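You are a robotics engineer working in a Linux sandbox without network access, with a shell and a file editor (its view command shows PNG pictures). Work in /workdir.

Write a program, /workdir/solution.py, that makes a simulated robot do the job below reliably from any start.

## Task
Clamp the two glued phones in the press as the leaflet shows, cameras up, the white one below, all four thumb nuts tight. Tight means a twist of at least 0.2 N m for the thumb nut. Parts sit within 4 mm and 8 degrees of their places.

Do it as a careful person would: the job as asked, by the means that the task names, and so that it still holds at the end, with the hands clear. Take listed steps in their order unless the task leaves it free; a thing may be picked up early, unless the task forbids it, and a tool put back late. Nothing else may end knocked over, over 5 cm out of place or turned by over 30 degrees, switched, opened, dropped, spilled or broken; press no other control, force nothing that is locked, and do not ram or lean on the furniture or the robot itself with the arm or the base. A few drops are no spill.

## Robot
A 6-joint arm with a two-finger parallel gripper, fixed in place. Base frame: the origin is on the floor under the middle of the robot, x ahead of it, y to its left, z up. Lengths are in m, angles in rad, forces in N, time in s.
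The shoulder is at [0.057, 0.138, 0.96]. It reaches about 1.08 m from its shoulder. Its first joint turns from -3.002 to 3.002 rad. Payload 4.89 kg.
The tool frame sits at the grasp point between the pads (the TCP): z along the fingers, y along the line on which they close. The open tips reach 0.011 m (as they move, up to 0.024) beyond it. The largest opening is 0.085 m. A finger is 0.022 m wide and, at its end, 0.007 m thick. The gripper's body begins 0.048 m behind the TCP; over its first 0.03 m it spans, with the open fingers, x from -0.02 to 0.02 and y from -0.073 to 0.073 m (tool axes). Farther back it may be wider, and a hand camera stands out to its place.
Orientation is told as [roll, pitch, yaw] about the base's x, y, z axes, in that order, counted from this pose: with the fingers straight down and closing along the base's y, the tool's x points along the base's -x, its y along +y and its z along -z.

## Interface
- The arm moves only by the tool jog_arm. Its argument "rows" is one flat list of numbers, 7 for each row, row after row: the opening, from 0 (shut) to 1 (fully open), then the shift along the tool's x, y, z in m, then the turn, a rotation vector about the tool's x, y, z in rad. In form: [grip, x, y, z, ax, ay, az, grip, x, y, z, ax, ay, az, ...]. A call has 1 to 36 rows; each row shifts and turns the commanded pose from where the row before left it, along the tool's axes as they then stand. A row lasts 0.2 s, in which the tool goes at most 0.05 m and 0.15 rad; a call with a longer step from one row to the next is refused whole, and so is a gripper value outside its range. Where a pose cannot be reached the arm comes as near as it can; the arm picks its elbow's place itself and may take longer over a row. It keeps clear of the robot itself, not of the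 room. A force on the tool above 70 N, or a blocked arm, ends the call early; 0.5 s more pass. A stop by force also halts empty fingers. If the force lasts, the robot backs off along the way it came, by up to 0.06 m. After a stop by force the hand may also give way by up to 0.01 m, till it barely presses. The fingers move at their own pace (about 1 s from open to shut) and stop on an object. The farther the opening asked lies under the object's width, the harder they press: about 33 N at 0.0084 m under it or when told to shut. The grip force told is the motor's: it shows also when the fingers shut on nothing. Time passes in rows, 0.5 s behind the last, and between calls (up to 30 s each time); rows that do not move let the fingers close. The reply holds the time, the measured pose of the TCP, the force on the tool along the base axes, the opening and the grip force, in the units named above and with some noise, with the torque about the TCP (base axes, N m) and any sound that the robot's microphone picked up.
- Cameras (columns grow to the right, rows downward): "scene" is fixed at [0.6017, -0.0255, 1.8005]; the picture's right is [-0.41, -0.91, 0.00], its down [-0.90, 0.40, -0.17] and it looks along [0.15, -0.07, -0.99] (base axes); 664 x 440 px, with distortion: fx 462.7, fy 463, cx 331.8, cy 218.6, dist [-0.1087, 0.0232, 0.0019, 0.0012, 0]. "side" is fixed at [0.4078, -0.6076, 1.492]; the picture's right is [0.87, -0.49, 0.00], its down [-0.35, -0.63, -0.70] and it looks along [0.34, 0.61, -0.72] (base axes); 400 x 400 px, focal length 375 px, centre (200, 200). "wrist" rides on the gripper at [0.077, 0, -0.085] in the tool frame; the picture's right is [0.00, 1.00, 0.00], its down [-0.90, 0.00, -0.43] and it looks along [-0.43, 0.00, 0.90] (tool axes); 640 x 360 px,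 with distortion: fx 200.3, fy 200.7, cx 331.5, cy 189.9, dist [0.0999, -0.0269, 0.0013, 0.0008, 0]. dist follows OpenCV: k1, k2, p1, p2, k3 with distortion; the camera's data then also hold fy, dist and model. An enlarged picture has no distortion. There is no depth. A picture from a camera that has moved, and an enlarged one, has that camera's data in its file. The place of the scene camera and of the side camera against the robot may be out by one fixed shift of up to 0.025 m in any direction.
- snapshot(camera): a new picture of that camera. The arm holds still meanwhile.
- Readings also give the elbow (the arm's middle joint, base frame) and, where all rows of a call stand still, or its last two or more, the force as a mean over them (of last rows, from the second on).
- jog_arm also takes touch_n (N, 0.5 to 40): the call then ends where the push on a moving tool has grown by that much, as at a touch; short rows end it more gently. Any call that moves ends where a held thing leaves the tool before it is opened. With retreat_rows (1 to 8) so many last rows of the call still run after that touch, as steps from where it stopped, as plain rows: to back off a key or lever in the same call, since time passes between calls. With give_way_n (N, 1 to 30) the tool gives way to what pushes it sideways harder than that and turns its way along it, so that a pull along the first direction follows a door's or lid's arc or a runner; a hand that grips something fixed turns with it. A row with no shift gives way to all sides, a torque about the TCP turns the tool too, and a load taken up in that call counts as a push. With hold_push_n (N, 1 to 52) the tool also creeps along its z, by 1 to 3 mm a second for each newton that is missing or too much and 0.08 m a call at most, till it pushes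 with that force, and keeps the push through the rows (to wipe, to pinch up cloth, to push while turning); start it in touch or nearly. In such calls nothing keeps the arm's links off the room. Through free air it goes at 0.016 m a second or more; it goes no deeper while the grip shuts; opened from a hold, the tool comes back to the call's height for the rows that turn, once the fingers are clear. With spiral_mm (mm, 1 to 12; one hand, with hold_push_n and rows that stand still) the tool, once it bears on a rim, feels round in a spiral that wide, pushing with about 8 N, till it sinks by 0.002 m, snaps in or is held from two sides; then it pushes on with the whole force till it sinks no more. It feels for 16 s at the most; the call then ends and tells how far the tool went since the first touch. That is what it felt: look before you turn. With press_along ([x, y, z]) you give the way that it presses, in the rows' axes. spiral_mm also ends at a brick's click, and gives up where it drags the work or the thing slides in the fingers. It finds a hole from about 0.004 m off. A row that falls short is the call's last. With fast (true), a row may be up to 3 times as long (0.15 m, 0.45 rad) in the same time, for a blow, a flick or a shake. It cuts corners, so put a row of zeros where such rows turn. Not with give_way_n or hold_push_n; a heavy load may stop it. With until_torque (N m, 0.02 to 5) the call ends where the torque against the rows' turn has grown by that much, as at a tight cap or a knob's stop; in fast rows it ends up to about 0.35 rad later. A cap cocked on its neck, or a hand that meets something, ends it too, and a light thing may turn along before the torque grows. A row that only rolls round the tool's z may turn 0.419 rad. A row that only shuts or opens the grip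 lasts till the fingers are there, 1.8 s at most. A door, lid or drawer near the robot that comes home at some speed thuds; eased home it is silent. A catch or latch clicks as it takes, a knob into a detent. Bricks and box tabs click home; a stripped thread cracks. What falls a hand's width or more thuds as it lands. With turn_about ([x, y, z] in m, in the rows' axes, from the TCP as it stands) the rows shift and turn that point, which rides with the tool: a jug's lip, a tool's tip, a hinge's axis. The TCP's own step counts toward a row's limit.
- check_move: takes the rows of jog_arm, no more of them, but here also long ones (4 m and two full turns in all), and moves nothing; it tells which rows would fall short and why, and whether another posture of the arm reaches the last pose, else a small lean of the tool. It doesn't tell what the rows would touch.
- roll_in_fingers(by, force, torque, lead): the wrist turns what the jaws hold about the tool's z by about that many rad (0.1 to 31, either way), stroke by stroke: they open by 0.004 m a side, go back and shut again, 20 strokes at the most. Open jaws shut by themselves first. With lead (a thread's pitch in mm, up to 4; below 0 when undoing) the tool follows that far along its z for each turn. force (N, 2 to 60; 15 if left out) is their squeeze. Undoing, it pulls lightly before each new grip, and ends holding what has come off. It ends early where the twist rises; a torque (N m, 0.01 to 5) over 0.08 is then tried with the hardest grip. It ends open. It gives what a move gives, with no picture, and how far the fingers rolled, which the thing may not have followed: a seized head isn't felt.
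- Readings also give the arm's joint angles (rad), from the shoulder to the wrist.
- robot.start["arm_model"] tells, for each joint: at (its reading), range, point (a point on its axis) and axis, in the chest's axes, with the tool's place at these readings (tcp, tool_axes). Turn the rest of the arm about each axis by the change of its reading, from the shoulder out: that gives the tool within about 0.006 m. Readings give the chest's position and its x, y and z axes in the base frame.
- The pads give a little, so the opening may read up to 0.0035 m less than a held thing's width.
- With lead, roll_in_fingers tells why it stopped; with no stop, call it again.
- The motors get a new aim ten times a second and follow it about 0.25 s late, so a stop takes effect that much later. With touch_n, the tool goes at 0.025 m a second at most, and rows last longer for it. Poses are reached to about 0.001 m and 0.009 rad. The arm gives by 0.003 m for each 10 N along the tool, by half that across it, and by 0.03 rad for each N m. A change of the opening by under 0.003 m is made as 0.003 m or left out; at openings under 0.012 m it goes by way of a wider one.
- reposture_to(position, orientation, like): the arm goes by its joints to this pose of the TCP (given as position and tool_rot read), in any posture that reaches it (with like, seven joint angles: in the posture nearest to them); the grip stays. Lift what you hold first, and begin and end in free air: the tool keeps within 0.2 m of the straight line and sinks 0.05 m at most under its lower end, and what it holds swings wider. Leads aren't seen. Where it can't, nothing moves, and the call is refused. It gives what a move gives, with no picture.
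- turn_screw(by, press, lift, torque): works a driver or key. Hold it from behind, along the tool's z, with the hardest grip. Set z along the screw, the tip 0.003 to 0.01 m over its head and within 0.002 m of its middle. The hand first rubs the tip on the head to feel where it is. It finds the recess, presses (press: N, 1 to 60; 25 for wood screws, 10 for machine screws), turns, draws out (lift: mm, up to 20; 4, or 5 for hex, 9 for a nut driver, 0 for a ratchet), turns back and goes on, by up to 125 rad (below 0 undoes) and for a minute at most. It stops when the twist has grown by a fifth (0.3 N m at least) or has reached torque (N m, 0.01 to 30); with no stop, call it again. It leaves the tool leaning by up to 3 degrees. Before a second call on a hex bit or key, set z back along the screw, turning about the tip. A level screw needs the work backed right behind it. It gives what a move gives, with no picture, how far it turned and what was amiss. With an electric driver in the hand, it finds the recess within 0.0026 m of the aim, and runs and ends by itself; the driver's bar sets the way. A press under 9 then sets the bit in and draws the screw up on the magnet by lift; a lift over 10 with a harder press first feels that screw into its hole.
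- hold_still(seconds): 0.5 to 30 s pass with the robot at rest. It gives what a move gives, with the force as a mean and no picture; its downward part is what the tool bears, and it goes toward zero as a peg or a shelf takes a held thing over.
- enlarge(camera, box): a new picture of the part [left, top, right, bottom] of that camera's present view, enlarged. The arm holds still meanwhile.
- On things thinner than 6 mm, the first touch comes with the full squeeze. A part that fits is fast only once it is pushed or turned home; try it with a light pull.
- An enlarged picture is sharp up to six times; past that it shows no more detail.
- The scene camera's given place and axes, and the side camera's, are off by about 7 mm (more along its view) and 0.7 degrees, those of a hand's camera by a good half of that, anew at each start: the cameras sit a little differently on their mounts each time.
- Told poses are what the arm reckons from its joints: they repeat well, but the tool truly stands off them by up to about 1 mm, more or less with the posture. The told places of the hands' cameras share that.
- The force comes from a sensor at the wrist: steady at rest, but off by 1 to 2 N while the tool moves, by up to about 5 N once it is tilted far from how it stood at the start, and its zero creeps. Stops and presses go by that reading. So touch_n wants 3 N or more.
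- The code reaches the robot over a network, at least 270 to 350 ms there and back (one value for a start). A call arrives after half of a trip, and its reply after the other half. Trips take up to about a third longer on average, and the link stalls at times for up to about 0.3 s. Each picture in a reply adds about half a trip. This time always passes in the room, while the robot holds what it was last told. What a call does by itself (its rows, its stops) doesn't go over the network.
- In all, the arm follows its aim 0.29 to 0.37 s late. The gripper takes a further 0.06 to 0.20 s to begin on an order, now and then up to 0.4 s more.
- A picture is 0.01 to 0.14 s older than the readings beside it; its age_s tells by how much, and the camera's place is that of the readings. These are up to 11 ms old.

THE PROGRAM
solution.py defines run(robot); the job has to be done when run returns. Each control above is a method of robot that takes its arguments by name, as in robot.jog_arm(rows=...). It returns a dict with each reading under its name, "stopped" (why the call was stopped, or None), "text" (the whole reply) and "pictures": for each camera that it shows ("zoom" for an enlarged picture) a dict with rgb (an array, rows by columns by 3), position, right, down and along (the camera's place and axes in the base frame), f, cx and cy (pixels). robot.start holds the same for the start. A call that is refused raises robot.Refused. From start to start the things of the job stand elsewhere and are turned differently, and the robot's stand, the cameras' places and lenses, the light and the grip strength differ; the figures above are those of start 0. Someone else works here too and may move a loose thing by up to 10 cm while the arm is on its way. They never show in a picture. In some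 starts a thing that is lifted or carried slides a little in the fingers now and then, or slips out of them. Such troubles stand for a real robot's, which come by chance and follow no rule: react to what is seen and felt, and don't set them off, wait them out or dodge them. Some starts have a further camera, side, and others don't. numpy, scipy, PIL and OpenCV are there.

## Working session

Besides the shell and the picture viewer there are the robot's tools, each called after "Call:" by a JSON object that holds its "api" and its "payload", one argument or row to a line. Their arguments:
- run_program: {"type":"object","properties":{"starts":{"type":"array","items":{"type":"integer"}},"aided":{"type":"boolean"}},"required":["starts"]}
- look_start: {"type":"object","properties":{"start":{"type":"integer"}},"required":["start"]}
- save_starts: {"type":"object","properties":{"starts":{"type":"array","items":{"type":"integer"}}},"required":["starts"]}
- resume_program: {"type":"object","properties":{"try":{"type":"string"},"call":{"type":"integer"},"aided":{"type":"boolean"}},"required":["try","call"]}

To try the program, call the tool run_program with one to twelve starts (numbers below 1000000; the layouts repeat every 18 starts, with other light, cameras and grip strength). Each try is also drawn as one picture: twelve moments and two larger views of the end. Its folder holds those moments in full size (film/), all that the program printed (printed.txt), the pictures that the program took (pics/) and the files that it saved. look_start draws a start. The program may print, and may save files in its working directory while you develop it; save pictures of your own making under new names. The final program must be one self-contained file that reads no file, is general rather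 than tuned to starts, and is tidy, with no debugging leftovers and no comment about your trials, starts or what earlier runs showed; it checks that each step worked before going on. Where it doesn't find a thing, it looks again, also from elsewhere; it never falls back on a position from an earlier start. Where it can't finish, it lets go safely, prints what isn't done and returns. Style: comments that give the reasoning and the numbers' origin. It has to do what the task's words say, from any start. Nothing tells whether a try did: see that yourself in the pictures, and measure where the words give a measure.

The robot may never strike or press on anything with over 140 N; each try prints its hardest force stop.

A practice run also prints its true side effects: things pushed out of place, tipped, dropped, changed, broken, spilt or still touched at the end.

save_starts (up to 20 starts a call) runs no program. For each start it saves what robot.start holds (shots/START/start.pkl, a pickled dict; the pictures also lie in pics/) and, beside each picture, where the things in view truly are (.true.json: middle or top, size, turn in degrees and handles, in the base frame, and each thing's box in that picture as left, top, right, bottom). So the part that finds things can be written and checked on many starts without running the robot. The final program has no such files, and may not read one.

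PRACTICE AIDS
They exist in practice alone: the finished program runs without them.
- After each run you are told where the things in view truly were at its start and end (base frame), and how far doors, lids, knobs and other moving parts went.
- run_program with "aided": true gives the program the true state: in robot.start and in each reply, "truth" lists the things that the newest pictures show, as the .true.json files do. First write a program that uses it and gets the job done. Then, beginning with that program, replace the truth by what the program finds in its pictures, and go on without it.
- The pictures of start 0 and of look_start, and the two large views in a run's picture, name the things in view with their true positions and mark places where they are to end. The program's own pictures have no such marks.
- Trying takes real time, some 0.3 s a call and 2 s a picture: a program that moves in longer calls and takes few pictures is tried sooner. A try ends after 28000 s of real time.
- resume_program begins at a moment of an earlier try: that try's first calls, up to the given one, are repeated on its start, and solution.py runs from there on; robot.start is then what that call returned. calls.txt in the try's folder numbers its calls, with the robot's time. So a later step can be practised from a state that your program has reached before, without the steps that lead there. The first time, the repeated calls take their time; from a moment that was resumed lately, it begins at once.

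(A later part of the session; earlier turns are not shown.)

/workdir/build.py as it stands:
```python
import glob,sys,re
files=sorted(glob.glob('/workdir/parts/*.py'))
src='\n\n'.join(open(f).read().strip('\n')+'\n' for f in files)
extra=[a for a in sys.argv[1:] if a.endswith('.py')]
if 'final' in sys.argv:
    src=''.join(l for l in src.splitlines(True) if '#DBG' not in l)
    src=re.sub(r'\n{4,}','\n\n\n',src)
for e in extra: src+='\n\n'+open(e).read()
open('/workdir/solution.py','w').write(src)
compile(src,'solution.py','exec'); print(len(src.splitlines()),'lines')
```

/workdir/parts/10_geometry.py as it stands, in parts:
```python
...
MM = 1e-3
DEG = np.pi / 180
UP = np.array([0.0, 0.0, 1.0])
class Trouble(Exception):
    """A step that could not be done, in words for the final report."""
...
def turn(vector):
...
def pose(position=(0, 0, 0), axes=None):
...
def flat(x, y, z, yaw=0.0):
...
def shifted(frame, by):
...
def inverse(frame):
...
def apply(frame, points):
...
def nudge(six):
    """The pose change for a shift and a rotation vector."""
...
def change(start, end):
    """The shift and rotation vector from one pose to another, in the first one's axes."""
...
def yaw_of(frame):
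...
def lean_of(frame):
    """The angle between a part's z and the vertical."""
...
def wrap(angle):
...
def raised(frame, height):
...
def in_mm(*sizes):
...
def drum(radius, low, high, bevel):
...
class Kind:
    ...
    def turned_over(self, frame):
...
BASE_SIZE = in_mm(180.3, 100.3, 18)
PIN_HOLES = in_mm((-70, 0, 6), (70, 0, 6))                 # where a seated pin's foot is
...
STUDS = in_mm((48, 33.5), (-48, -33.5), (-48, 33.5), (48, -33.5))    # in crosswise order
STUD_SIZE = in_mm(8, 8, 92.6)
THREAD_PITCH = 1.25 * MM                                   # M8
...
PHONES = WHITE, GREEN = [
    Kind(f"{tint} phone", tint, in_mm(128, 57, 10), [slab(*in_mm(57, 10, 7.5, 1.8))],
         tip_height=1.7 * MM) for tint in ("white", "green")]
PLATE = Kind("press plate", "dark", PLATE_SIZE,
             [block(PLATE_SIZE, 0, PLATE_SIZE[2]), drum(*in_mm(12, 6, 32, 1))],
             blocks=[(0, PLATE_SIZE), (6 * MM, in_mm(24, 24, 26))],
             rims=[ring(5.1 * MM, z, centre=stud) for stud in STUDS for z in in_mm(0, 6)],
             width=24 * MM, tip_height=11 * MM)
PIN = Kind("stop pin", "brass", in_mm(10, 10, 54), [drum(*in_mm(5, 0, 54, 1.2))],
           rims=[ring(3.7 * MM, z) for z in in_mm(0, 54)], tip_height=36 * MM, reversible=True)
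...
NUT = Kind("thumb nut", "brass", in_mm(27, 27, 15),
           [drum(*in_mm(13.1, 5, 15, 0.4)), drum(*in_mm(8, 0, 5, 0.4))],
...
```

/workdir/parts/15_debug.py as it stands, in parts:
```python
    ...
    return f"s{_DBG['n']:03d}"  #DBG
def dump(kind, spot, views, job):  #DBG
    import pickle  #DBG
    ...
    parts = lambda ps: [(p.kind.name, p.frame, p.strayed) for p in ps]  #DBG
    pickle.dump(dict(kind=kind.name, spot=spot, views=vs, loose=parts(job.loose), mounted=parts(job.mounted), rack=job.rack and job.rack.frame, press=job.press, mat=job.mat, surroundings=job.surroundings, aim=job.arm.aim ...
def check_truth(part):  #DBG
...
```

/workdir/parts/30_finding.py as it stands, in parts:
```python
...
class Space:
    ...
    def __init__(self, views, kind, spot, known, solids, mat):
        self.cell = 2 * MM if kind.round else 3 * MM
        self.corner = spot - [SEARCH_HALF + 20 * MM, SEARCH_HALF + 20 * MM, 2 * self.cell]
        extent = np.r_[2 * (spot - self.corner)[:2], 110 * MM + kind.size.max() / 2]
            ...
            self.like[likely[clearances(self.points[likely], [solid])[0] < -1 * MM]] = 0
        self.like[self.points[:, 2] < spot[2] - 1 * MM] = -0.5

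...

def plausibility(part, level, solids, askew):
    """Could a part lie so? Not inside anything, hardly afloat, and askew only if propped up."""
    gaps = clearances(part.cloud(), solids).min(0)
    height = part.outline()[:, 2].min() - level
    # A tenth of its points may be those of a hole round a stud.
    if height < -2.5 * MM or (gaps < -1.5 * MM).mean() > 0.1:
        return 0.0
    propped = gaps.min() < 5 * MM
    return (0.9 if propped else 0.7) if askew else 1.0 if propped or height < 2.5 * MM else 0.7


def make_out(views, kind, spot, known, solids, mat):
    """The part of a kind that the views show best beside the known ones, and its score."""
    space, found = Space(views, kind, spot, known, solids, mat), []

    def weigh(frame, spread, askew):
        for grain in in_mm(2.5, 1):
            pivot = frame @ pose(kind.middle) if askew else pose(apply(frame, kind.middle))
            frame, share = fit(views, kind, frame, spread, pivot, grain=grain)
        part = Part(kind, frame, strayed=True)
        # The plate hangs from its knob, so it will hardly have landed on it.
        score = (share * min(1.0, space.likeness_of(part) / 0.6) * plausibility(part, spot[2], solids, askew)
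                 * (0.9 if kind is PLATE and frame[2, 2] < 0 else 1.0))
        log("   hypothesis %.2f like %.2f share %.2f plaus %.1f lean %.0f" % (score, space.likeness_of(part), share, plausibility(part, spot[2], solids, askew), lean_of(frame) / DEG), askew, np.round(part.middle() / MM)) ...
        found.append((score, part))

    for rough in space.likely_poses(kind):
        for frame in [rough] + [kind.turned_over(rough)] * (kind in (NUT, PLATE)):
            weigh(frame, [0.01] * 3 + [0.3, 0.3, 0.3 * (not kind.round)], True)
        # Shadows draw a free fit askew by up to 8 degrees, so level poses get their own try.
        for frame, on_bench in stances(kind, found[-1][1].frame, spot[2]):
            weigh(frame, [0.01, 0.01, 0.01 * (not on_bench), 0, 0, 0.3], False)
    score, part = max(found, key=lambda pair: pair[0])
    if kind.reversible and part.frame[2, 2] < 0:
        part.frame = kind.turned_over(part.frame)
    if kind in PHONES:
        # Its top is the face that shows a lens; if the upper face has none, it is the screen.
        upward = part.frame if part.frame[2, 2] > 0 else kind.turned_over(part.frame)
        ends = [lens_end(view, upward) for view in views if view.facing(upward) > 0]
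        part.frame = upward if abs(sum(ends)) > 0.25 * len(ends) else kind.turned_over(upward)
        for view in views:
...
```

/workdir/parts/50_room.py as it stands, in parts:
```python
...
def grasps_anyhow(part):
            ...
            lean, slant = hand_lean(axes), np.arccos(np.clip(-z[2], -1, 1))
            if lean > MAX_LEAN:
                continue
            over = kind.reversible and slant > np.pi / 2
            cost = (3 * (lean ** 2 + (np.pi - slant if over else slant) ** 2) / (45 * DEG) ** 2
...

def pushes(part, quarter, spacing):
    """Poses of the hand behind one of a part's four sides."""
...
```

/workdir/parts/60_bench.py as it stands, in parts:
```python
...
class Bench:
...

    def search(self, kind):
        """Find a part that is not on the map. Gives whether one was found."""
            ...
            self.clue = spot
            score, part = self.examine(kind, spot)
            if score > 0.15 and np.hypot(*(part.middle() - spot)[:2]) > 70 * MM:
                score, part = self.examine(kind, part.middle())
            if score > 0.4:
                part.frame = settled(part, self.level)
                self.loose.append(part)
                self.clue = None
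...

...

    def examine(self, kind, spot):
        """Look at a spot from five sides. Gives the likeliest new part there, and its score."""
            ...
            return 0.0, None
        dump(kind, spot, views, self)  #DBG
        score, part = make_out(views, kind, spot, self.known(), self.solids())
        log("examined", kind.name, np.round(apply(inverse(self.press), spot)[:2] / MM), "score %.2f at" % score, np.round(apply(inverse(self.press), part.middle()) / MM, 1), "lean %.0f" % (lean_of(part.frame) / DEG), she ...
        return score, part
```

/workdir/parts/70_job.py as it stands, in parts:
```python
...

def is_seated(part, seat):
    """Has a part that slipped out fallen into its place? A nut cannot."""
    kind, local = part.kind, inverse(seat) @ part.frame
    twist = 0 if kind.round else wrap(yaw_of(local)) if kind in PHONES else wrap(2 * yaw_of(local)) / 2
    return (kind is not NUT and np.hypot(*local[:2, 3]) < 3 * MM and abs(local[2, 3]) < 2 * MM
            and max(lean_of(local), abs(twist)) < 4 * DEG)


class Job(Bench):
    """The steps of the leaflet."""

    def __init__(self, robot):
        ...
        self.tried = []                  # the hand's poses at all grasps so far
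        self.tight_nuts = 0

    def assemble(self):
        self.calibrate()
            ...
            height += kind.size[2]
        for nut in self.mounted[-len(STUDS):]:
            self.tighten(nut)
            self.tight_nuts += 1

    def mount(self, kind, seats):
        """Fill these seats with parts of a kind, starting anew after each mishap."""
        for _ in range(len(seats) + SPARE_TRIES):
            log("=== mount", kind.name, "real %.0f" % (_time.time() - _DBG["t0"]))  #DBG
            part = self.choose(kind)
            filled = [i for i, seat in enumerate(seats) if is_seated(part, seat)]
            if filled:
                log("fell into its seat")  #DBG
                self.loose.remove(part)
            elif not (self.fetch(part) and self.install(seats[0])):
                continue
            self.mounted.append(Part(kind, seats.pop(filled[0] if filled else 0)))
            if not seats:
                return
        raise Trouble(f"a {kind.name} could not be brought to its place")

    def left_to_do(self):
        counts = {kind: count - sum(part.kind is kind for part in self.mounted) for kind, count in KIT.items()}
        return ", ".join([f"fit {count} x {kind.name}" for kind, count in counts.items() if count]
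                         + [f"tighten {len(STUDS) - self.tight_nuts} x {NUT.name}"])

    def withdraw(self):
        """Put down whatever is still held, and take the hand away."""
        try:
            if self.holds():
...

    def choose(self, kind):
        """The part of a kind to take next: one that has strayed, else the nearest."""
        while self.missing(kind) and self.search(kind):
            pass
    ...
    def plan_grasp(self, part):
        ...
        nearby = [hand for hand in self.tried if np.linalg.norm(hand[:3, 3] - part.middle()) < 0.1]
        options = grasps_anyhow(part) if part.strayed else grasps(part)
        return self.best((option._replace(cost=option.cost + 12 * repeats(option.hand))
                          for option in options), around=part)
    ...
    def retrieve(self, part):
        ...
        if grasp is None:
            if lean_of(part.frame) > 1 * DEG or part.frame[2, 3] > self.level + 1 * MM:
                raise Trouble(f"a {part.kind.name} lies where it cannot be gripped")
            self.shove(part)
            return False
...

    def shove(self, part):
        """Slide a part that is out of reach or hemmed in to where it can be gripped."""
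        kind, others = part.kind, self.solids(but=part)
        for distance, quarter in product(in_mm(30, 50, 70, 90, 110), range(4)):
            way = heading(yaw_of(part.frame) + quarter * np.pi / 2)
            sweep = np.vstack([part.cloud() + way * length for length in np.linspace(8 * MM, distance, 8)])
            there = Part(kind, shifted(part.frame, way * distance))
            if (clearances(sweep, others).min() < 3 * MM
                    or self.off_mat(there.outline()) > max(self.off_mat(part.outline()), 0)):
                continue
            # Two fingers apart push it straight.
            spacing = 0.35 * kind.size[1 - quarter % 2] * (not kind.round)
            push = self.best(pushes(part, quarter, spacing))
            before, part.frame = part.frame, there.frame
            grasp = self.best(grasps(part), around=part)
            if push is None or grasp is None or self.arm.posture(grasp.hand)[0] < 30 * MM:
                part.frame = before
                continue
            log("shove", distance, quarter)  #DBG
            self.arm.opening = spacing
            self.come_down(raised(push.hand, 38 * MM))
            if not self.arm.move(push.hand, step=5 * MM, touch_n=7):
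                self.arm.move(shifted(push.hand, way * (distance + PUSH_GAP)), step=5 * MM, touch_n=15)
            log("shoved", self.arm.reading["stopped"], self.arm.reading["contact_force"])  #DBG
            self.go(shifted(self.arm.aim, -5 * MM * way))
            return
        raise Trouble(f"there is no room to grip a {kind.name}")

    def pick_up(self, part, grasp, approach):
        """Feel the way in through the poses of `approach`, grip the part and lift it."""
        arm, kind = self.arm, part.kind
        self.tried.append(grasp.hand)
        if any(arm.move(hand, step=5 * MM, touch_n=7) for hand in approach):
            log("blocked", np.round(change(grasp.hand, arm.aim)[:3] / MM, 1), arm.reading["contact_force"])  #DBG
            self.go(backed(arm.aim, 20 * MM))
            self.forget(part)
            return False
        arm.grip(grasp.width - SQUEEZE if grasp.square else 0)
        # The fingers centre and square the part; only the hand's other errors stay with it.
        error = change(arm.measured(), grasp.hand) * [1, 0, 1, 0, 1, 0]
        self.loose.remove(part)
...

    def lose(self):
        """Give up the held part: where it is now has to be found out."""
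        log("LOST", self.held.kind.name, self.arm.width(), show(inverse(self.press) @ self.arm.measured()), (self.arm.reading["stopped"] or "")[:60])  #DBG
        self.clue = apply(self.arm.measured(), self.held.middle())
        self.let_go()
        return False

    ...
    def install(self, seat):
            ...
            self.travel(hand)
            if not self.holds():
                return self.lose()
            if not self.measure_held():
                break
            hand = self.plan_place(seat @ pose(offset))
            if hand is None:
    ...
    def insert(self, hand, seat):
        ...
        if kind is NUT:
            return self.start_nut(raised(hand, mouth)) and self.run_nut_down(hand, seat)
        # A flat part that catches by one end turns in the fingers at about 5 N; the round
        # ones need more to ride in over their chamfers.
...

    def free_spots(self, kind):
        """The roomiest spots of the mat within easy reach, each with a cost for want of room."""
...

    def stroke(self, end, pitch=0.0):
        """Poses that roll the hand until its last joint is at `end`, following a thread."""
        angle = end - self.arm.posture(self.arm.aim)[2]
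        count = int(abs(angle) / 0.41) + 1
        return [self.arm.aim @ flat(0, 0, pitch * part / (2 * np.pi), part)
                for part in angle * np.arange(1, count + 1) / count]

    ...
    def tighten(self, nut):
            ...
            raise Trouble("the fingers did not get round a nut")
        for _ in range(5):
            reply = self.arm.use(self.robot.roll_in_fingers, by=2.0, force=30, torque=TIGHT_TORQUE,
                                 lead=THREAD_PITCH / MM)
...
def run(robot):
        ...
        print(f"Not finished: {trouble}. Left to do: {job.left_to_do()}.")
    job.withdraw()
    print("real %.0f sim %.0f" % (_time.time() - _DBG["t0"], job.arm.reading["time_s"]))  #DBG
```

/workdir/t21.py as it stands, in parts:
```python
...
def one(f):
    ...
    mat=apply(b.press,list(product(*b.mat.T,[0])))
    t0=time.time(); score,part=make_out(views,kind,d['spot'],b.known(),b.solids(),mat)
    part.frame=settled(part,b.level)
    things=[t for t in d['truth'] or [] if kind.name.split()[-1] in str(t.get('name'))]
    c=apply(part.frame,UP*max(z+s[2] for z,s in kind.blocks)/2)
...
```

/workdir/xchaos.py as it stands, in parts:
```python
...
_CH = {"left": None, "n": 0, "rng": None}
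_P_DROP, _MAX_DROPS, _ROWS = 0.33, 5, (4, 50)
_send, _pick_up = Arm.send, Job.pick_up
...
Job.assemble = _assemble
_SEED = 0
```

```bash
cd /workdir && python3 - <<'EOF'
p='parts/30_finding.py'
s=open(p).read()
a=s.index('def plausibility(')
s=s[:a]+'''def plausibility(part, level, solids, askew):
    """Could a part lie so? Not inside things, not afloat, and askew only if propped up."""
    gaps = clearances(part.cloud(), solids).min(0)
    height = part.outline()[:, 2].min() - level
    propped = gaps.min() < 5 * MM
    steady = (0.9 if propped else 0.7) if askew else 1.0 if propped or height < 2.5 * MM else 0.7
    # Holes are not modelled, so a quarter of a part on a stud counts as inside it.
    return steady * (1 - 0.8 * (gaps < -1.5 * MM).mean()) * (height > -2.5 * MM)


def make_out(views, space, kind, seats):
    """The part of a kind that the views show best, on one of the seats or not, and its score."""
    def weigh(frame, lift, tilt, seated=False):
        for grain in in_mm(2.5, 1):
            pivot = frame @ pose(kind.middle) if tilt else pose(apply(frame, kind.middle))
            spin = 0.3 * (not kind.round or not tilt)
            frame, share = fit(views, kind, frame, [0.01, 0.01, lift, tilt, tilt, spin], pivot, grain=grain)
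        part = Part(kind, frame, strayed=True)
        score = share * min(1.0, space.likeness_of(part) / 0.6)
        if not seated:
            score *= plausibility(part, space.level, space.solids, tilt)
        # The plate hangs from its knob, so it will hardly have landed on that.
        found.append((score * (0.9 if kind is PLATE and frame[2, 2] < 0 else 1.0), part))
        log("   hypothesis %.2f like %.2f share %.2f lean %.0f" % (found[-1][0], space.likeness_of(part), share, lean_of(frame) / DEG), lift, tilt, seated, np.round(part.middle() / MM))  #DBG
        return frame

    found = []
    for rough in space.likely_poses(kind):
        if kind in (NUT, PLATE):
            weigh(kind.turned_over(rough), 0.01, 0.3)
        # Shadows draw a free fit askew by up to 8 degrees, so level poses get their own try.
        for frame, on_bench in stances(kind, weigh(rough, 0.01, 0.3), space.level):
            weigh(frame, 0.01 * (not on_bench), 0)
    for seat in seats:
        weigh(seat, 0, 0, seated=True)
    score, part = max(found, key=lambda pair: pair[0])
    if kind.reversible and part.frame[2, 2] < 0:
        part.frame = kind.turned_over(part.frame)
    if kind.round and np.sin(lean_of(part.frame)) > 0.01:
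        # Its turn about its own axis is free: let its x be level.
        part.frame = part.frame @ flat(0, 0, 0, np.arctan2(-part.frame[2, 0], part.frame[2, 1]))
    if kind in PHONES:
        # Its top is the face that shows a lens; if the upper face has none, it is the screen.
        upward = part.frame if part.frame[2, 2] > 0 else kind.turned_over(part.frame)
        ends = [lens_end(view, upward) for view in views if view.facing(upward) > 0]
        part.frame = upward if abs(sum(ends)) > 0.25 * len(ends) else kind.turned_over(upward)
        for view in views:
            part.note_lens(view)
        log("   lens", np.round(ends, 2))  #DBG
    return score, part
'''
s=s.replace('''        self.cell = 2 * MM if kind.round else 3 * MM
''','''        self.level, self.solids = spot[2], solids
        self.cell = 2 * MM if kind.round else 3 * MM
''').replace("self.points[:, 2] < spot[2] - 1 * MM","self.points[:, 2] < self.level - 1 * MM")
open(p,'w').write(s)

p='parts/60_bench.py'
s=open(p).read()
s=s.replace('''    def search(self, kind):''','''    def search(self, kind, seats):''')
s=s.replace("score, part = self.examine(kind, spot)","score, part = self.examine(kind, spot, seats)")
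s=s.replace("self.examine(kind, part.middle())","self.examine(kind, part.middle(), seats)")
s=s.replace("                part.frame = settled(part, self.level)\n","")
s=s.replace("def examine(self, kind, spot):","def examine(self, kind, spot, seats):")
s=s.replace('''        dump(kind, spot, views, self)  #DBG
        score, part = make_out(views, kind, spot, self.known(), self.solids())
''','''        dump(kind, spot, views, self, seats)  #DBG
        mat = apply(self.press, list(product(*self.mat.T, [0])))
        score, part = make_out(views, Space(views, kind, spot, self.known(), self.solids(), mat), kind, seats)
''')
open(p,'w').write(s)
p='parts/15_debug.py'
s=open(p).read()
s=s.replace("def dump(kind, spot, views, job):","def dump(kind, spot, views, job, seats):").replace("dict(kind=kind.name,","dict(seats=seats, kind=kind.name,")
open(p,'w').write(s)

s=open('t21.py').read()
s=s.replace('''    t0=time.time(); score,part=make_out(views,kind,d['spot'],b.known(),b.solids(),mat)
    part.frame=settled(part,b.level)
''','''    seats=d.get('seats')
    if seats is None:
        h=BASE_SIZE[2]+sum(p.kind.size[2] for p in b.mounted if not p.kind.round)
        seats=[b.press@pose(x) for x in PIN_HOLES] if kind is PIN else [b.press@flat(*x,h+(kind is NUT)*14*MM) for x in STUDS] if kind.round else [b.press@flat(0,0,h)]
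        seats=[x for x in seats if not any(p.kind is kind and np.linalg.norm((p.frame-x)[:3,3])<2*MM for p in b.mounted)]
    t0=time.time(); score,part=make_out(views,Space(views,kind,d['spot'],b.known(),b.solids(),mat),kind,seats)
''')
open('t21.py','w').write(s)
EOF
export OMP_NUM_THREADS=1 OPENBLAS_NUM_THREADS=1; time python3 t21.py runs/015*/*.pkl > t21.out 2>&1; cut -c1-4 t21.out | sort | uniq -c; grep -E "^(BAD|LOW)" t21.out | head -30; grep "^none" t21.out | awk '{print $5}' | sort | tail -4;  grep "^ok" t21.out | sort -k5 | head -8
```

```text
      1 BAD 
      4 LOW 
     18 none
    116 ok  
LOW  015_start0/s057.pkl      buffer sleeve  0.31 off [ 0. -0. -0.] lean 0/0 2.0s
LOW  015_start0/s059.pkl      buffer sleeve  0.15 off [ 1.  0. -1.] lean 0/0 2.1s
LOW  015_start6/s053.pkl      buffer sleeve  0.25 off [ 0. -0. -2.] lean 0/0 2.1s
LOW  015_start6/s055.pkl      buffer sleeve  0.10 off [ 1. -1. -2.] lean 0/0 1.8s
BAD  015_start7/s019.pkl      white phone    0.48 off [250. -32.  27.] lean 98/0 2.0s
0.22
0.23
0.24
0.28
ok   015_start9/s010.pkl      stop pin       0.63 off [ 2.  0. -0.] lean 90/90 1.6s
ok   015_start9/s011.pkl      stop pin       0.64 off [ 3.  0. -0.] lean 90/90 1.5s
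ok   015_start2/s012.pkl      stop pin       0.67 off [ 0.  0. -1.] lean 90/90 1.6s
ok   015_start9/s012.pkl      stop pin       0.68 off [ 1.  0. -0.] lean 90/90 1.5s
ok   015_start7/s008.pkl      stop pin       0.70 off [1. 1. 1.] lean 0/0 2.0s
ok   015_start2/s011.pkl      stop pin       0.73 off [ 1.  1. -0.] lean 90/90 1.7s
ok   015_start8/s012.pkl      stop pin       0.74 off [ 1.  0. -0.] lean 90/90 1.5s
ok   015_start8/s010.pkl      stop pin       0.75 off [ 1. -1. -0.] lean 90/90 1.6s
real	3m48.291s
user	7m20.328s
sys	0m9.218s
```

```bash
cd /workdir && python3 - <<'EOF'
p='parts/60_bench.py'
s=open(p).read()
s=s.replace('''            if score > 0.4:
''','''            if score > 0.52:             # parts score 0.6 and more, look-alikes under 0.5
''')
open(p,'w').write(s)

p='parts/50_room.py'
s=open(p).read()
s=s.replace('''            if lean > MAX_LEAN:
                continue
''','''            if lean > MAX_LEAN or (kind is PLATE and not by_faces and slant > MAX_LEAN):
                continue
''')
a=s.index('def pushes(')
s=s[:a]+'''def pushes(points, way, spacing):
    """Poses of the hand behind a thing, given by its points, that is to be pushed a level way."""
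    low, high = points[:, 2].min(), points[:, 2].max()
    behind = np.r_[points[:, :2].mean(0), low + 2.5 * MM]
    behind += way * ((points @ way).min() - behind @ way - PUSH_GAP)
    for side, tilt in product((1, -1), np.arange(-45, 46, 5) * DEG):
        hand = hand_pose((0, 0, 0), np.arctan2(side * way[1], side * way[0]), (0, tilt, 0))
        cloud = apply(hand, hand_cloud(spacing))
        lowest = cloud[:, 2].min()
        front = (cloud[cloud[:, 2] < lowest + high - low] @ way).max()
        yield Option(shifted(hand, behind - front * way - lowest * UP), 10 * abs(tilt), spacing)
'''
open(p,'w').write(s)

p='parts/70_job.py'
s=open(p).read()
a=s.index('def is_seated(');b=s.index('class Job(')
s=s[:a]+'''def is_seated(part, seat):
    """Has a part that slipped out fallen into its place, or a nut onto its stud?"""
    kind, local = part.kind, inverse(seat) @ part.frame
    twist = 0 if kind.round else wrap(yaw_of(local)) if kind in PHONES else wrap(2 * yaw_of(local)) / 2
    above = STUD_SIZE[2] if kind is NUT else 2 * MM
    return (np.hypot(*local[:2, 3]) < 2.5 * MM and -2 * MM < local[2, 3] < above
            and max(lean_of(local), abs(twist)) < 4 * DEG)


'''+s[b:]
a=s.index('    def mount(self');b=s.index('    def left_to_do')
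s=s[:a]+'''    def mount(self, kind, seats):
        """Fill these seats with parts of a kind, starting anew after each mishap."""
        for _ in range(len(seats) + SPARE_TRIES):
            log("=== mount", kind.name, "real %.0f" % (_time.time() - _DBG["t0"]))  #DBG
            part = self.choose(kind, seats)
            seats.sort(key=lambda seat: not is_seated(part, seat))
            if not is_seated(part, seats[0]):
                done = self.fetch(part) and self.install(seats[0])
            elif kind is NUT:
                log("fell onto its stud")  #DBG
                done = self.resume_nut(part, seats[0])
            else:
                log("fell into its seat")  #DBG
                self.loose.remove(part)
                done = True
            if done:
                self.mounted.append(Part(kind, seats.pop(0)))
            if self.knocked and not any(part.strayed and self.is_in_press(part) for part in self.loose):
                self.straighten_pins()
            if not seats:
                return
        raise Trouble(f"a {kind.name} could not be brought to its place")

'''+s[b:]
open(p,'w').write(s)
EOF
```

```text
(no output)
```

```bash
cd /workdir && python3 - <<'EOF'
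p='parts/50_room.py'
s=open(p).read()
a=s.index('def pushes(')
s=s[:a]+'''def pushes(points, way, spacing):
    """Poses of the hand behind a thing, given by its points, that is to be pushed a level way."""
    low, high = points[:, 2].min(), points[:, 2].max()
    behind = np.r_[points[:, :2].mean(0), low + 2.5 * MM]
    behind += way * ((points @ way).min() - behind @ way - PUSH_GAP)
    for side, tilt, y in product((1, -1), np.arange(-45, 46, 5) * DEG, in_mm(0, -4, 4)):
        hand = hand_pose((0, 0, 0), np.arctan2(side * way[1], side * way[0]), (0, tilt, 0))
        cloud = apply(hand, hand_cloud(spacing))
        lowest = cloud[:, 2].min()
        front = (cloud[cloud[:, 2] < lowest + high - low] @ way).max()
        yield Option(shifted(hand, behind - front * way - lowest * UP + y * hand[:3, 1]),
                     10 * abs(tilt) + abs(y) / MM, spacing)
'''
open(p,'w').write(s)

p='parts/70_job.py'
s=open(p).read()
def rep(a,b,new):
    global s
    i=s.index(a); j=s.index(b,i)
    s=s[:i]+new+s[j:]
s=s.replace('''            if self.knocked and not any(part.strayed and self.is_in_press(part) for part in self.loose):
                self.straighten_pins()
''','''            if self.knocked and not self.missing(kind):
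                self.check_pins()
''')
s=s.replace('''        self.tight_nuts = 0

''','''        self.knocked = False             # a heavy part may have hit the pins
        self.tight_nuts = 0

''',1)
s=s.replace("def choose(self, kind):","def choose(self, kind, seats):").replace("self.search(kind):","self.search(kind, seats):")
s=s.replace('''        options = grasps_anyhow(part) if part.strayed else grasps(part)
''','''        options = list(grasps(part)) if lean_of(part.frame) < 1 * DEG else []
        if part.strayed:
            options += [option._replace(cost=option.cost + 5) for option in grasps_anyhow(part)]
''')
s=s.replace('''            if lean_of(part.frame) > 1 * DEG or part.frame[2, 3] > self.level + 1 * MM:
                raise Trouble(f"a {part.kind.name} lies where it cannot be gripped")
''','')
rep('    def shove(','    def lose(','''    def shove(self, part):
        """Slide a part that is out of reach or hemmed in to where it can be gripped."""
        kind, before, points, others = part.kind, part.frame, part.cloud(), self.solids(but=part)
        least = np.minimum(clearances(points, others).min(1) - 0.5 * MM, 3 * MM)
        yaws = yaw_of(before) + np.arange(0, 360, 30 if kind.round else 90) * DEG
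        for distance, way in product(in_mm(30, 50, 70, 90, 110), map(heading, yaws)):
            sweep = np.vstack([points + way * length for length in np.linspace(8 * MM, distance, 8)])
            if ((clearances(sweep, others).min(1) < least).any()
                    or self.off_mat(points + way * distance) > max(self.off_mat(points), 0)):
                continue
            # Two fingers apart push it straight.
            spacing = round(0.35 * np.ptp(points @ np.cross(UP, way)), 3) * (not kind.round)
            push = self.best(pushes(points, way, spacing))
            part.frame = shifted(before, way * distance)
            grasp = push and self.plan_grasp(part)
            if grasp and self.arm.posture(grasp.hand)[0] > 30 * MM:
                log("shove", distance, way)  #DBG
                self.push(push, way, distance)
                if part.strayed:
                    self.forget(part)
                return
            part.frame = before
        raise Trouble(f"there is no room to grip a {kind.name}")

    def push(self, start, way, distance):
        """Come down behind a thing and push it gently along."""
        self.rise()
        self.arm.opening = start.width
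        self.travel(start.hand)
        self.go(raised(start.hand, 38 * MM))
        if not self.arm.move(start.hand, step=5 * MM, touch_n=7):
            self.arm.move(shifted(start.hand, way * (distance + PUSH_GAP)), step=5 * MM, touch_n=12)
        log("shoved", self.arm.reading["stopped"], self.arm.reading["contact_force"])  #DBG
        self.go(shifted(self.arm.aim, -5 * MM * way))

    def take_hold(self, part, grasp, approach):
        """Feel the way in through the poses of `approach` and grip. Gives whether it holds."""
        arm, kind = self.arm, part.kind
        self.tried.append(grasp.hand)
        if any(arm.move(hand, step=5 * MM, touch_n=7) for hand in approach):
            log("blocked", np.round(change(grasp.hand, arm.aim)[:3] / MM, 1), arm.reading["contact_force"])  #DBG
            self.go(backed(arm.aim, 20 * MM))
            self.forget(part)
            return False
        arm.grip(grasp.width - SQUEEZE if grasp.square else 0)
        # The fingers centre and square the part; only the hand's other errors stay with it.
        error = change(arm.measured(), grasp.hand) * [1, 0, 1, 0, 1, 0]
        self.loose.remove(part)
        self.held, part.frame = part, nudge(error) @ inverse(grasp.hand) @ part.frame
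        if kind.reversible and part.frame[2, 2] > 0:
            part.frame = kind.turned_over(part.frame)
        self.grasp = grasp._replace(square=grasp.square and abs(arm.width() - grasp.width) < 4 * MM)
        log("gripped", arm.width(), self.grasp.square, show(part.frame), arm.reading["contact_force"])  #DBG
        return self.holds() or self.lose()

    def pick_up(self, part, grasp, approach):
        if not self.take_hold(part, grasp, approach):
            return False
        # One that has strayed may be wedged, and is not to be torn out.
        if part.strayed and self.arm.move(raised(self.arm.aim, 35 * MM), step=5 * MM, touch_n=25):
            return self.lose()
        self.rise()
        return self.holds() or self.lose()

''')
s=s.replace('''        self.clue = apply(self.arm.measured(), self.held.middle())
''','''        self.clue = apply(self.arm.measured(), self.held.middle())
        self.knocked |= not self.held.kind.round
''')
s=s.replace('''            if not self.holds():
                return self.lose()
        self.set_aside()
''','''            if not self.holds():
                return self.lose()
            self.knocked |= not kind.round
        self.set_aside()
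''')
s=s.replace('''            return self.start_nut(raised(hand, mouth)) and self.run_nut_down(hand, seat)
''','''            return self.start_nut(raised(hand, mouth)) and self.run_nut_down(seat)
''')
rep('    def free_spots(','    def free_spots(','''    def check_pins(self):
        """Push upright a pin that was knocked askew in its hole, or fit it anew if it is gone."""
        self.knocked = False
        for pin in [part for part in self.mounted if part.kind is PIN]:
            for _ in range(3):
                frame = self.measure_pin(pin.frame)
                if frame is None:
                    self.mounted.remove(pin)
                    self.clue = pin.middle()
                    self.mount(PIN, [pin.frame])
                    break
                top = apply(frame, np.vstack(drum(*in_mm(5, 44, 54, 0))))
                off = (top.mean(0) - pin.frame[:3, 3]) * [1, 1, 0]
                distance = np.linalg.norm(off)
                # 3.5 mm at its top are 4 degrees, half of what is allowed.
                start = distance > 3.5 * MM and self.best(pushes(top, -off / distance, 0.0))
                if not start:
                    break
                log("straighten", np.round(off / MM, 1))  #DBG
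                self.push(start, -off / distance, distance)

    def measure_pin(self, seat):
        """How a pin stands in its hole, seen from outside the press; None if it is not there."""
        inward = np.arctan2(*(self.press - seat)[1::-1, 3])
        stand = self.best(Option(self.aloft(hand_pose(seat[:3, 3], inward + by)), abs(by) / (10 * DEG), FULL_OPENING)
                          for by in np.arange(-60, 61, 20) * DEG)
        self.rise()
        self.arm.opening = FULL_OPENING
        self.travel(stand.hand)
        view = self.look(apply(seat, PIN.body), 15 * MM)
        view.hide(apply(seat, np.vstack(drum(*in_mm(9, 0, 14, 0)))))
        frame, share = fit([view], PIN, seat, [0.5 * MM, 0.5 * MM, 0, 0.1, 0.1, 0], seat,
                           grid(roll=(-0.2, 0.2, 0.02), pitch=(-0.2, 0.2, 0.02)))
        log("pin check %.2f tint %.2f lean %.1f" % (share, tint_share(view, PIN, frame), lean_of(frame) / DEG), np.round((apply(frame, 49 * MM * UP) - seat[:3, 3])[:2] / MM, 1), sketch(view, [(PIN, frame)], "pin"), check_truth(Part(PIN, frame)))  #DBG
        return frame if share > 0.4 else None

''')
rep('    def stroke(','        for _ in range(5):\n            reply','''    def stroke(self, end, pitch=0.0, start=None):
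        """Poses that roll the hand until its last joint is at `end`, following a thread."""
        start = self.arm.aim if start is None else start
        angle = end - self.arm.posture(start)[2]
        count = int(abs(angle) / 0.41) + 1
        return [start @ flat(0, 0, pitch * part / (2 * np.pi), part)
                for part in angle * np.arange(count + 1) / count]

    def hover_over(self, nut):
        """Bring the open hand over a nut on its stud. Gives a grasp that leaves room to turn."""
        grasp = self.best((option._replace(cost=self.arm.posture(option.hand)[2] * nut.strayed)
                           for option in grasps(nut) if hand_lean(option.hand) < 1 * DEG), around=nut)
        if grasp is None:
            raise Trouble("there is no room to grip a nut on its stud")
        self.rise()
        self.arm.opening = NUT.width + FINGER_PLAY
        self.travel(grasp.hand)
        self.go(raised(grasp.hand, 18 * MM))
        return grasp

    def resume_nut(self, nut, seat):
        """Screw on a nut that has fallen onto a stud. Gives whether it is snug."""
        nut.frame = flat(*seat[:2, 3], nut.frame[2, 3])
        grasp = self.hover_over(nut)
        if not self.take_hold(nut, grasp, [grasp.hand]):
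            return False
        if not (self.start_nut(grasp.hand) and self.run_nut_down(seat)):
            return self.install(seat)
        self.let_go()
        return True

    def start_nut(self, tip):
        """Set the held nut on its stud's tip and give it a turn. Gives whether the thread took."""
        arm = self.arm
        arm.move(raised(tip, -5 * MM), step=2 * MM, touch_n=6)
        log("nut sunk %.1f" % ((tip - arm.measured())[2, 3] / MM), arm.reading["contact_force"])  #DBG
        if self.holds():
            arm.send(self.stroke(STROKE, THREAD_PITCH), until_torque=SNUG_TORQUE)
        log("first stroke sunk %.1f" % ((tip - arm.measured())[2, 3] / MM), arm.reading["stopped"], arm.reading["contact_force"])  #DBG
        pulled = self.holds() and arm.move(raised(arm.aim, 6 * MM), step=1.5 * MM, touch_n=4)
        log("pull sunk %.1f" % ((tip - arm.measured())[2, 3] / MM), bool(pulled), arm.reading["contact_force"])  #DBG
        return bool(pulled) and self.holds()

    def turn_nut(self, seat, end, **guards):
        """Let go, roll back on the stud's axis, grip and roll to `end`. Gives why it stopped."""
        arm = self.arm
        # However it has slid in the fingers, a started nut is at least 3 mm down its stud.
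        highest = self.level + STUD_SIZE[2] - 3 * MM + NUT.tip_height + tip_reach(NUT.width)
        arm.grip(NUT.width + FINGER_PLAY)
        arm.move(hand_pose([*seat[:2, 3], min(arm.aim[2, 3], highest)], yaw_and_lean(arm.aim)[0]))
        arm.send(self.stroke(-end), last_opening=NUT.width - SQUEEZE)
        return self.holds() and arm.send(self.stroke(end, THREAD_PITCH), **guards)

    def run_nut_down(self, seat):
        """Turn a started nut, stroke by stroke, until it is snug on its sleeve."""
        arm, stops, count = self.arm, 0, 0
        snug = seat[2, 3] + NUT.tip_height + tip_reach(NUT.width)
        while count < 12 and stops < 3 and self.holds():
            stopped = self.turn_nut(seat, STROKE, until_torque=SNUG_TORQUE)
            log("stroke", count, "short %.1f" % ((arm.measured()[2, 3] - snug) / MM), np.round((arm.measured() - seat)[:2, 3] / MM, 1), arm.reading["contact_force"], arm.width(), (stopped or "")[:50])  #DBG
            if stopped and arm.measured()[2, 3] < snug + 3 * MM:
                return True
            count, stops = count + 1, stops + bool(stopped)
        # It binds on the way, or never meets the sleeve: take it off again.
        for _ in range(count + 1 if self.holds() else 0):
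            log("undo")  #DBG
            self.turn_nut(seat, -STROKE)
        return False

    def tighten(self, nut):
        """Turn a snug nut until it stands still under the full torque."""
        if self.arm.move(self.hover_over(nut).hand, step=4 * MM, touch_n=7):
            raise Trouble("the fingers did not get round a nut")
''')
s=s.replace('''    def stroke(self, end, pitch=0.0, start=None):''','''    def stroke(self, end, pitch=0.0):''').replace('''        start = self.arm.aim if start is None else start
        angle = end - self.arm.posture(start)[2]
''','''        angle = end - self.arm.posture(self.arm.aim)[2]
''').replace('''        return [start @ flat(0, 0, pitch * part / (2 * np.pi), part)
                for part in angle * np.arange(count + 1) / count]''','''        return [self.arm.aim @ flat(0, 0, pitch * part / (2 * np.pi), part)
                for part in angle * np.arange(1, count + 1) / count]''')
open(p,'w').write(s)
EOF
python3 build.py; grep -n "come_down" parts/*.py; cat t20.py | head -30
```

```text
2063 lines
parts/70_job.py:151:        self.come_down(raised(grasp.hand, 38 * MM))
parts/70_job.py:172:    def come_down(self, hand):
# offline: survey + nominal plans + routes on all layouts
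from t7 import *
import pickle,time,sys,dev
class R: pass
out=[]
dev.log=lambda *a:out.append(a)
def setup(i):
    r=R();r.start=pickle.load(open(f'shots/{i}/start.pkl','rb'));b=Job(r);T=things(i);b.level=.73
    P=[F for k,F,t in T if k is PIN];b.rack=Part(RACK,shifted(P[0],(P[1]-P[0])[:3,3]/2-[0,0,.004]))
    pic=r.start['pictures']['scene'];v=View(pic,np.eye(4));g=MAT_COLOUR/np.median(v.rgb[mat_pixels(v)],0);v=View(pic,np.eye(4),g)
    b.press=flat(*(b.rack.frame@flat(.195,-.105,0))[:2,3],.73,yaw_of(P[0]))
    f=find([v],BASE,b.press[:3,3],.15,depth=.03)
    if f: v.camera=b.press@inverse(b.facing_robot(f[0][1]))@v.camera
    b.mat=in_mm((-291,-217),(291,137));b.loose=[Part(k,F) for k,F,t in T];b.scene.snapshot=lambda:v
    b.surroundings=[(b.press @ flat(*(box[:2] + box[2:4]) / 2, 0), np.r_[box[2:4] - box[:2], box[4]]) for box in KEEP_OUT]+[b.find_leaflet()]
    return b
if __name__=='__main__':
  for i in map(int,sys.argv[1:]):
    out.clear();b=setup(i);print(i,*out[-1],'bearing %.0f'%(b.arm.bearing(b.press[:3,3])/DEG));t=time.time()
    for p in list(b.loose):
        out.clear();h=b.plan_grasp(p);loc=np.round((inverse(b.press)@p.frame)[:2,3]*1000)
        if h is None or hand_lean(h.hand)>.01 or float(out[0][0].split('/')[1].split()[0])>9: print('    ',p.kind.name,loc,*out[0])
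        if h is None:
            b.come_down=lambda h:print('     HAND',show(inverse(b.press)@h));b.arm.move=lambda *a,**k:None;b.go=lambda *a:None;b.shove(p);continue
        b.arm.reading=dict(b.arm.reading,gripper_width=h.width);b.held=Part(p.kind,inverse(h.hand)@p.frame);b.grasp=h
        pl=b.plan_place(b.press@flat(*([0,0] if not p.kind.round else [.07,0] if p.kind is PIN else STUDS[0]),.068 if p.kind is not PIN else .006))
        if pl is None: print('     no place',p.kind.name,loc)
        else:
            rt=b.route(b.aloft(h.hand),b.aloft(pl))
            if len(rt)>1: print('     route',p.kind.name,loc,[np.round((inverse(b.press)@x)[:2,3]*1000).tolist() for x in rt])
```

```bash
cd /workdir && python3 - <<'EOF'
p='parts/70_job.py'
s=open(p).read()
s=s.replace('''        for nut in self.mounted[-len(STUDS):]:
''','''        for nut in [part for part in self.mounted if part.kind is NUT]:
''')
s=s.replace('''    job.withdraw()
''','''    final_truth(job)  #DBG
    job.withdraw()
''')
open(p,'w').write(s)
open('parts/15_debug.py','a').write('''def final_truth(job):  #DBG
    if job.press is None or job.held is not None or not job.robot.start.get("truth"): return  #DBG
    truth = job.robot.snapshot(camera="wrist").get("truth") or []  #DBG
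    job.park(job.press[:3, 3])  #DBG
    truth += job.robot.snapshot(camera="scene").get("truth") or []  #DBG
    rows = {(t["name"][-5:], *np.round(apply(inverse(job.press), t["centre"]) / MM).astype(int).tolist(), t.get("tilt")) for t in truth}  #DBG
    log("FINAL", " ".join(str(r).replace(" ", "").replace("'", "") for r in sorted(rows, key=lambda r: r[3]) if abs(r[1]) < 90 and abs(r[2]) < 50))  #DBG
''')
s=open('xchaos.py').read().replace("_SEED = 0","_SEED = 1").replace("0.33, 5, (4, 50)","0.33, 6, (4, 42)")
open('xchaos.py','w').write(s)
s=open('t20.py').read().replace("b.come_down=lambda h:print('     HAND',show(inverse(b.press)@h));b.arm.move=lambda *a,**k:None;b.go=lambda *a:None;","b.push=lambda h,w,d:print('     HAND',show(inverse(b.press)@h.hand),w,d);")
open('t20.py','w').write(s)
EOF
python3 t20.py 6 0 | cut -c1-200; python3 build.py xchaos.py
```

```text
6 leaflet 0.7 [ 93.8 196.2   4.3] [-0.6  0.   2.6] bearing -2
     silicone pad [-270.  233.]   best of 190: none
     HAND [-276.6  270.4   27.1] [-123.9  103.9   27.5] [-0.98480775 -0.17364818  0.        ] 0.07
    2.0s
0 leaflet 0.73 [ 52.7 196.5  -2.3] [-0.3  0.   1.5] bearing -1
     press plate [239. 100.]   best of 108 (0.0s) cost 7.3/7.7 gap 46.1 yaw/lean -30.0 [ 0. -5.  0.] spare 0.030 j6 0.09 w 24.0 True
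     buffer sleeve [-224.  238.]   best of 684 (0.1s) cost 17.8/32.4 gap 9.0 yaw/lean -20.0 [  0. -45.   0.] spare 0.010 j6 0.37 w 18.0 True
     route buffer sleeve [-224.  238.] [[-228.0, -30.0], [44.0, 22.0]]
    1.6s
2117 lines
```

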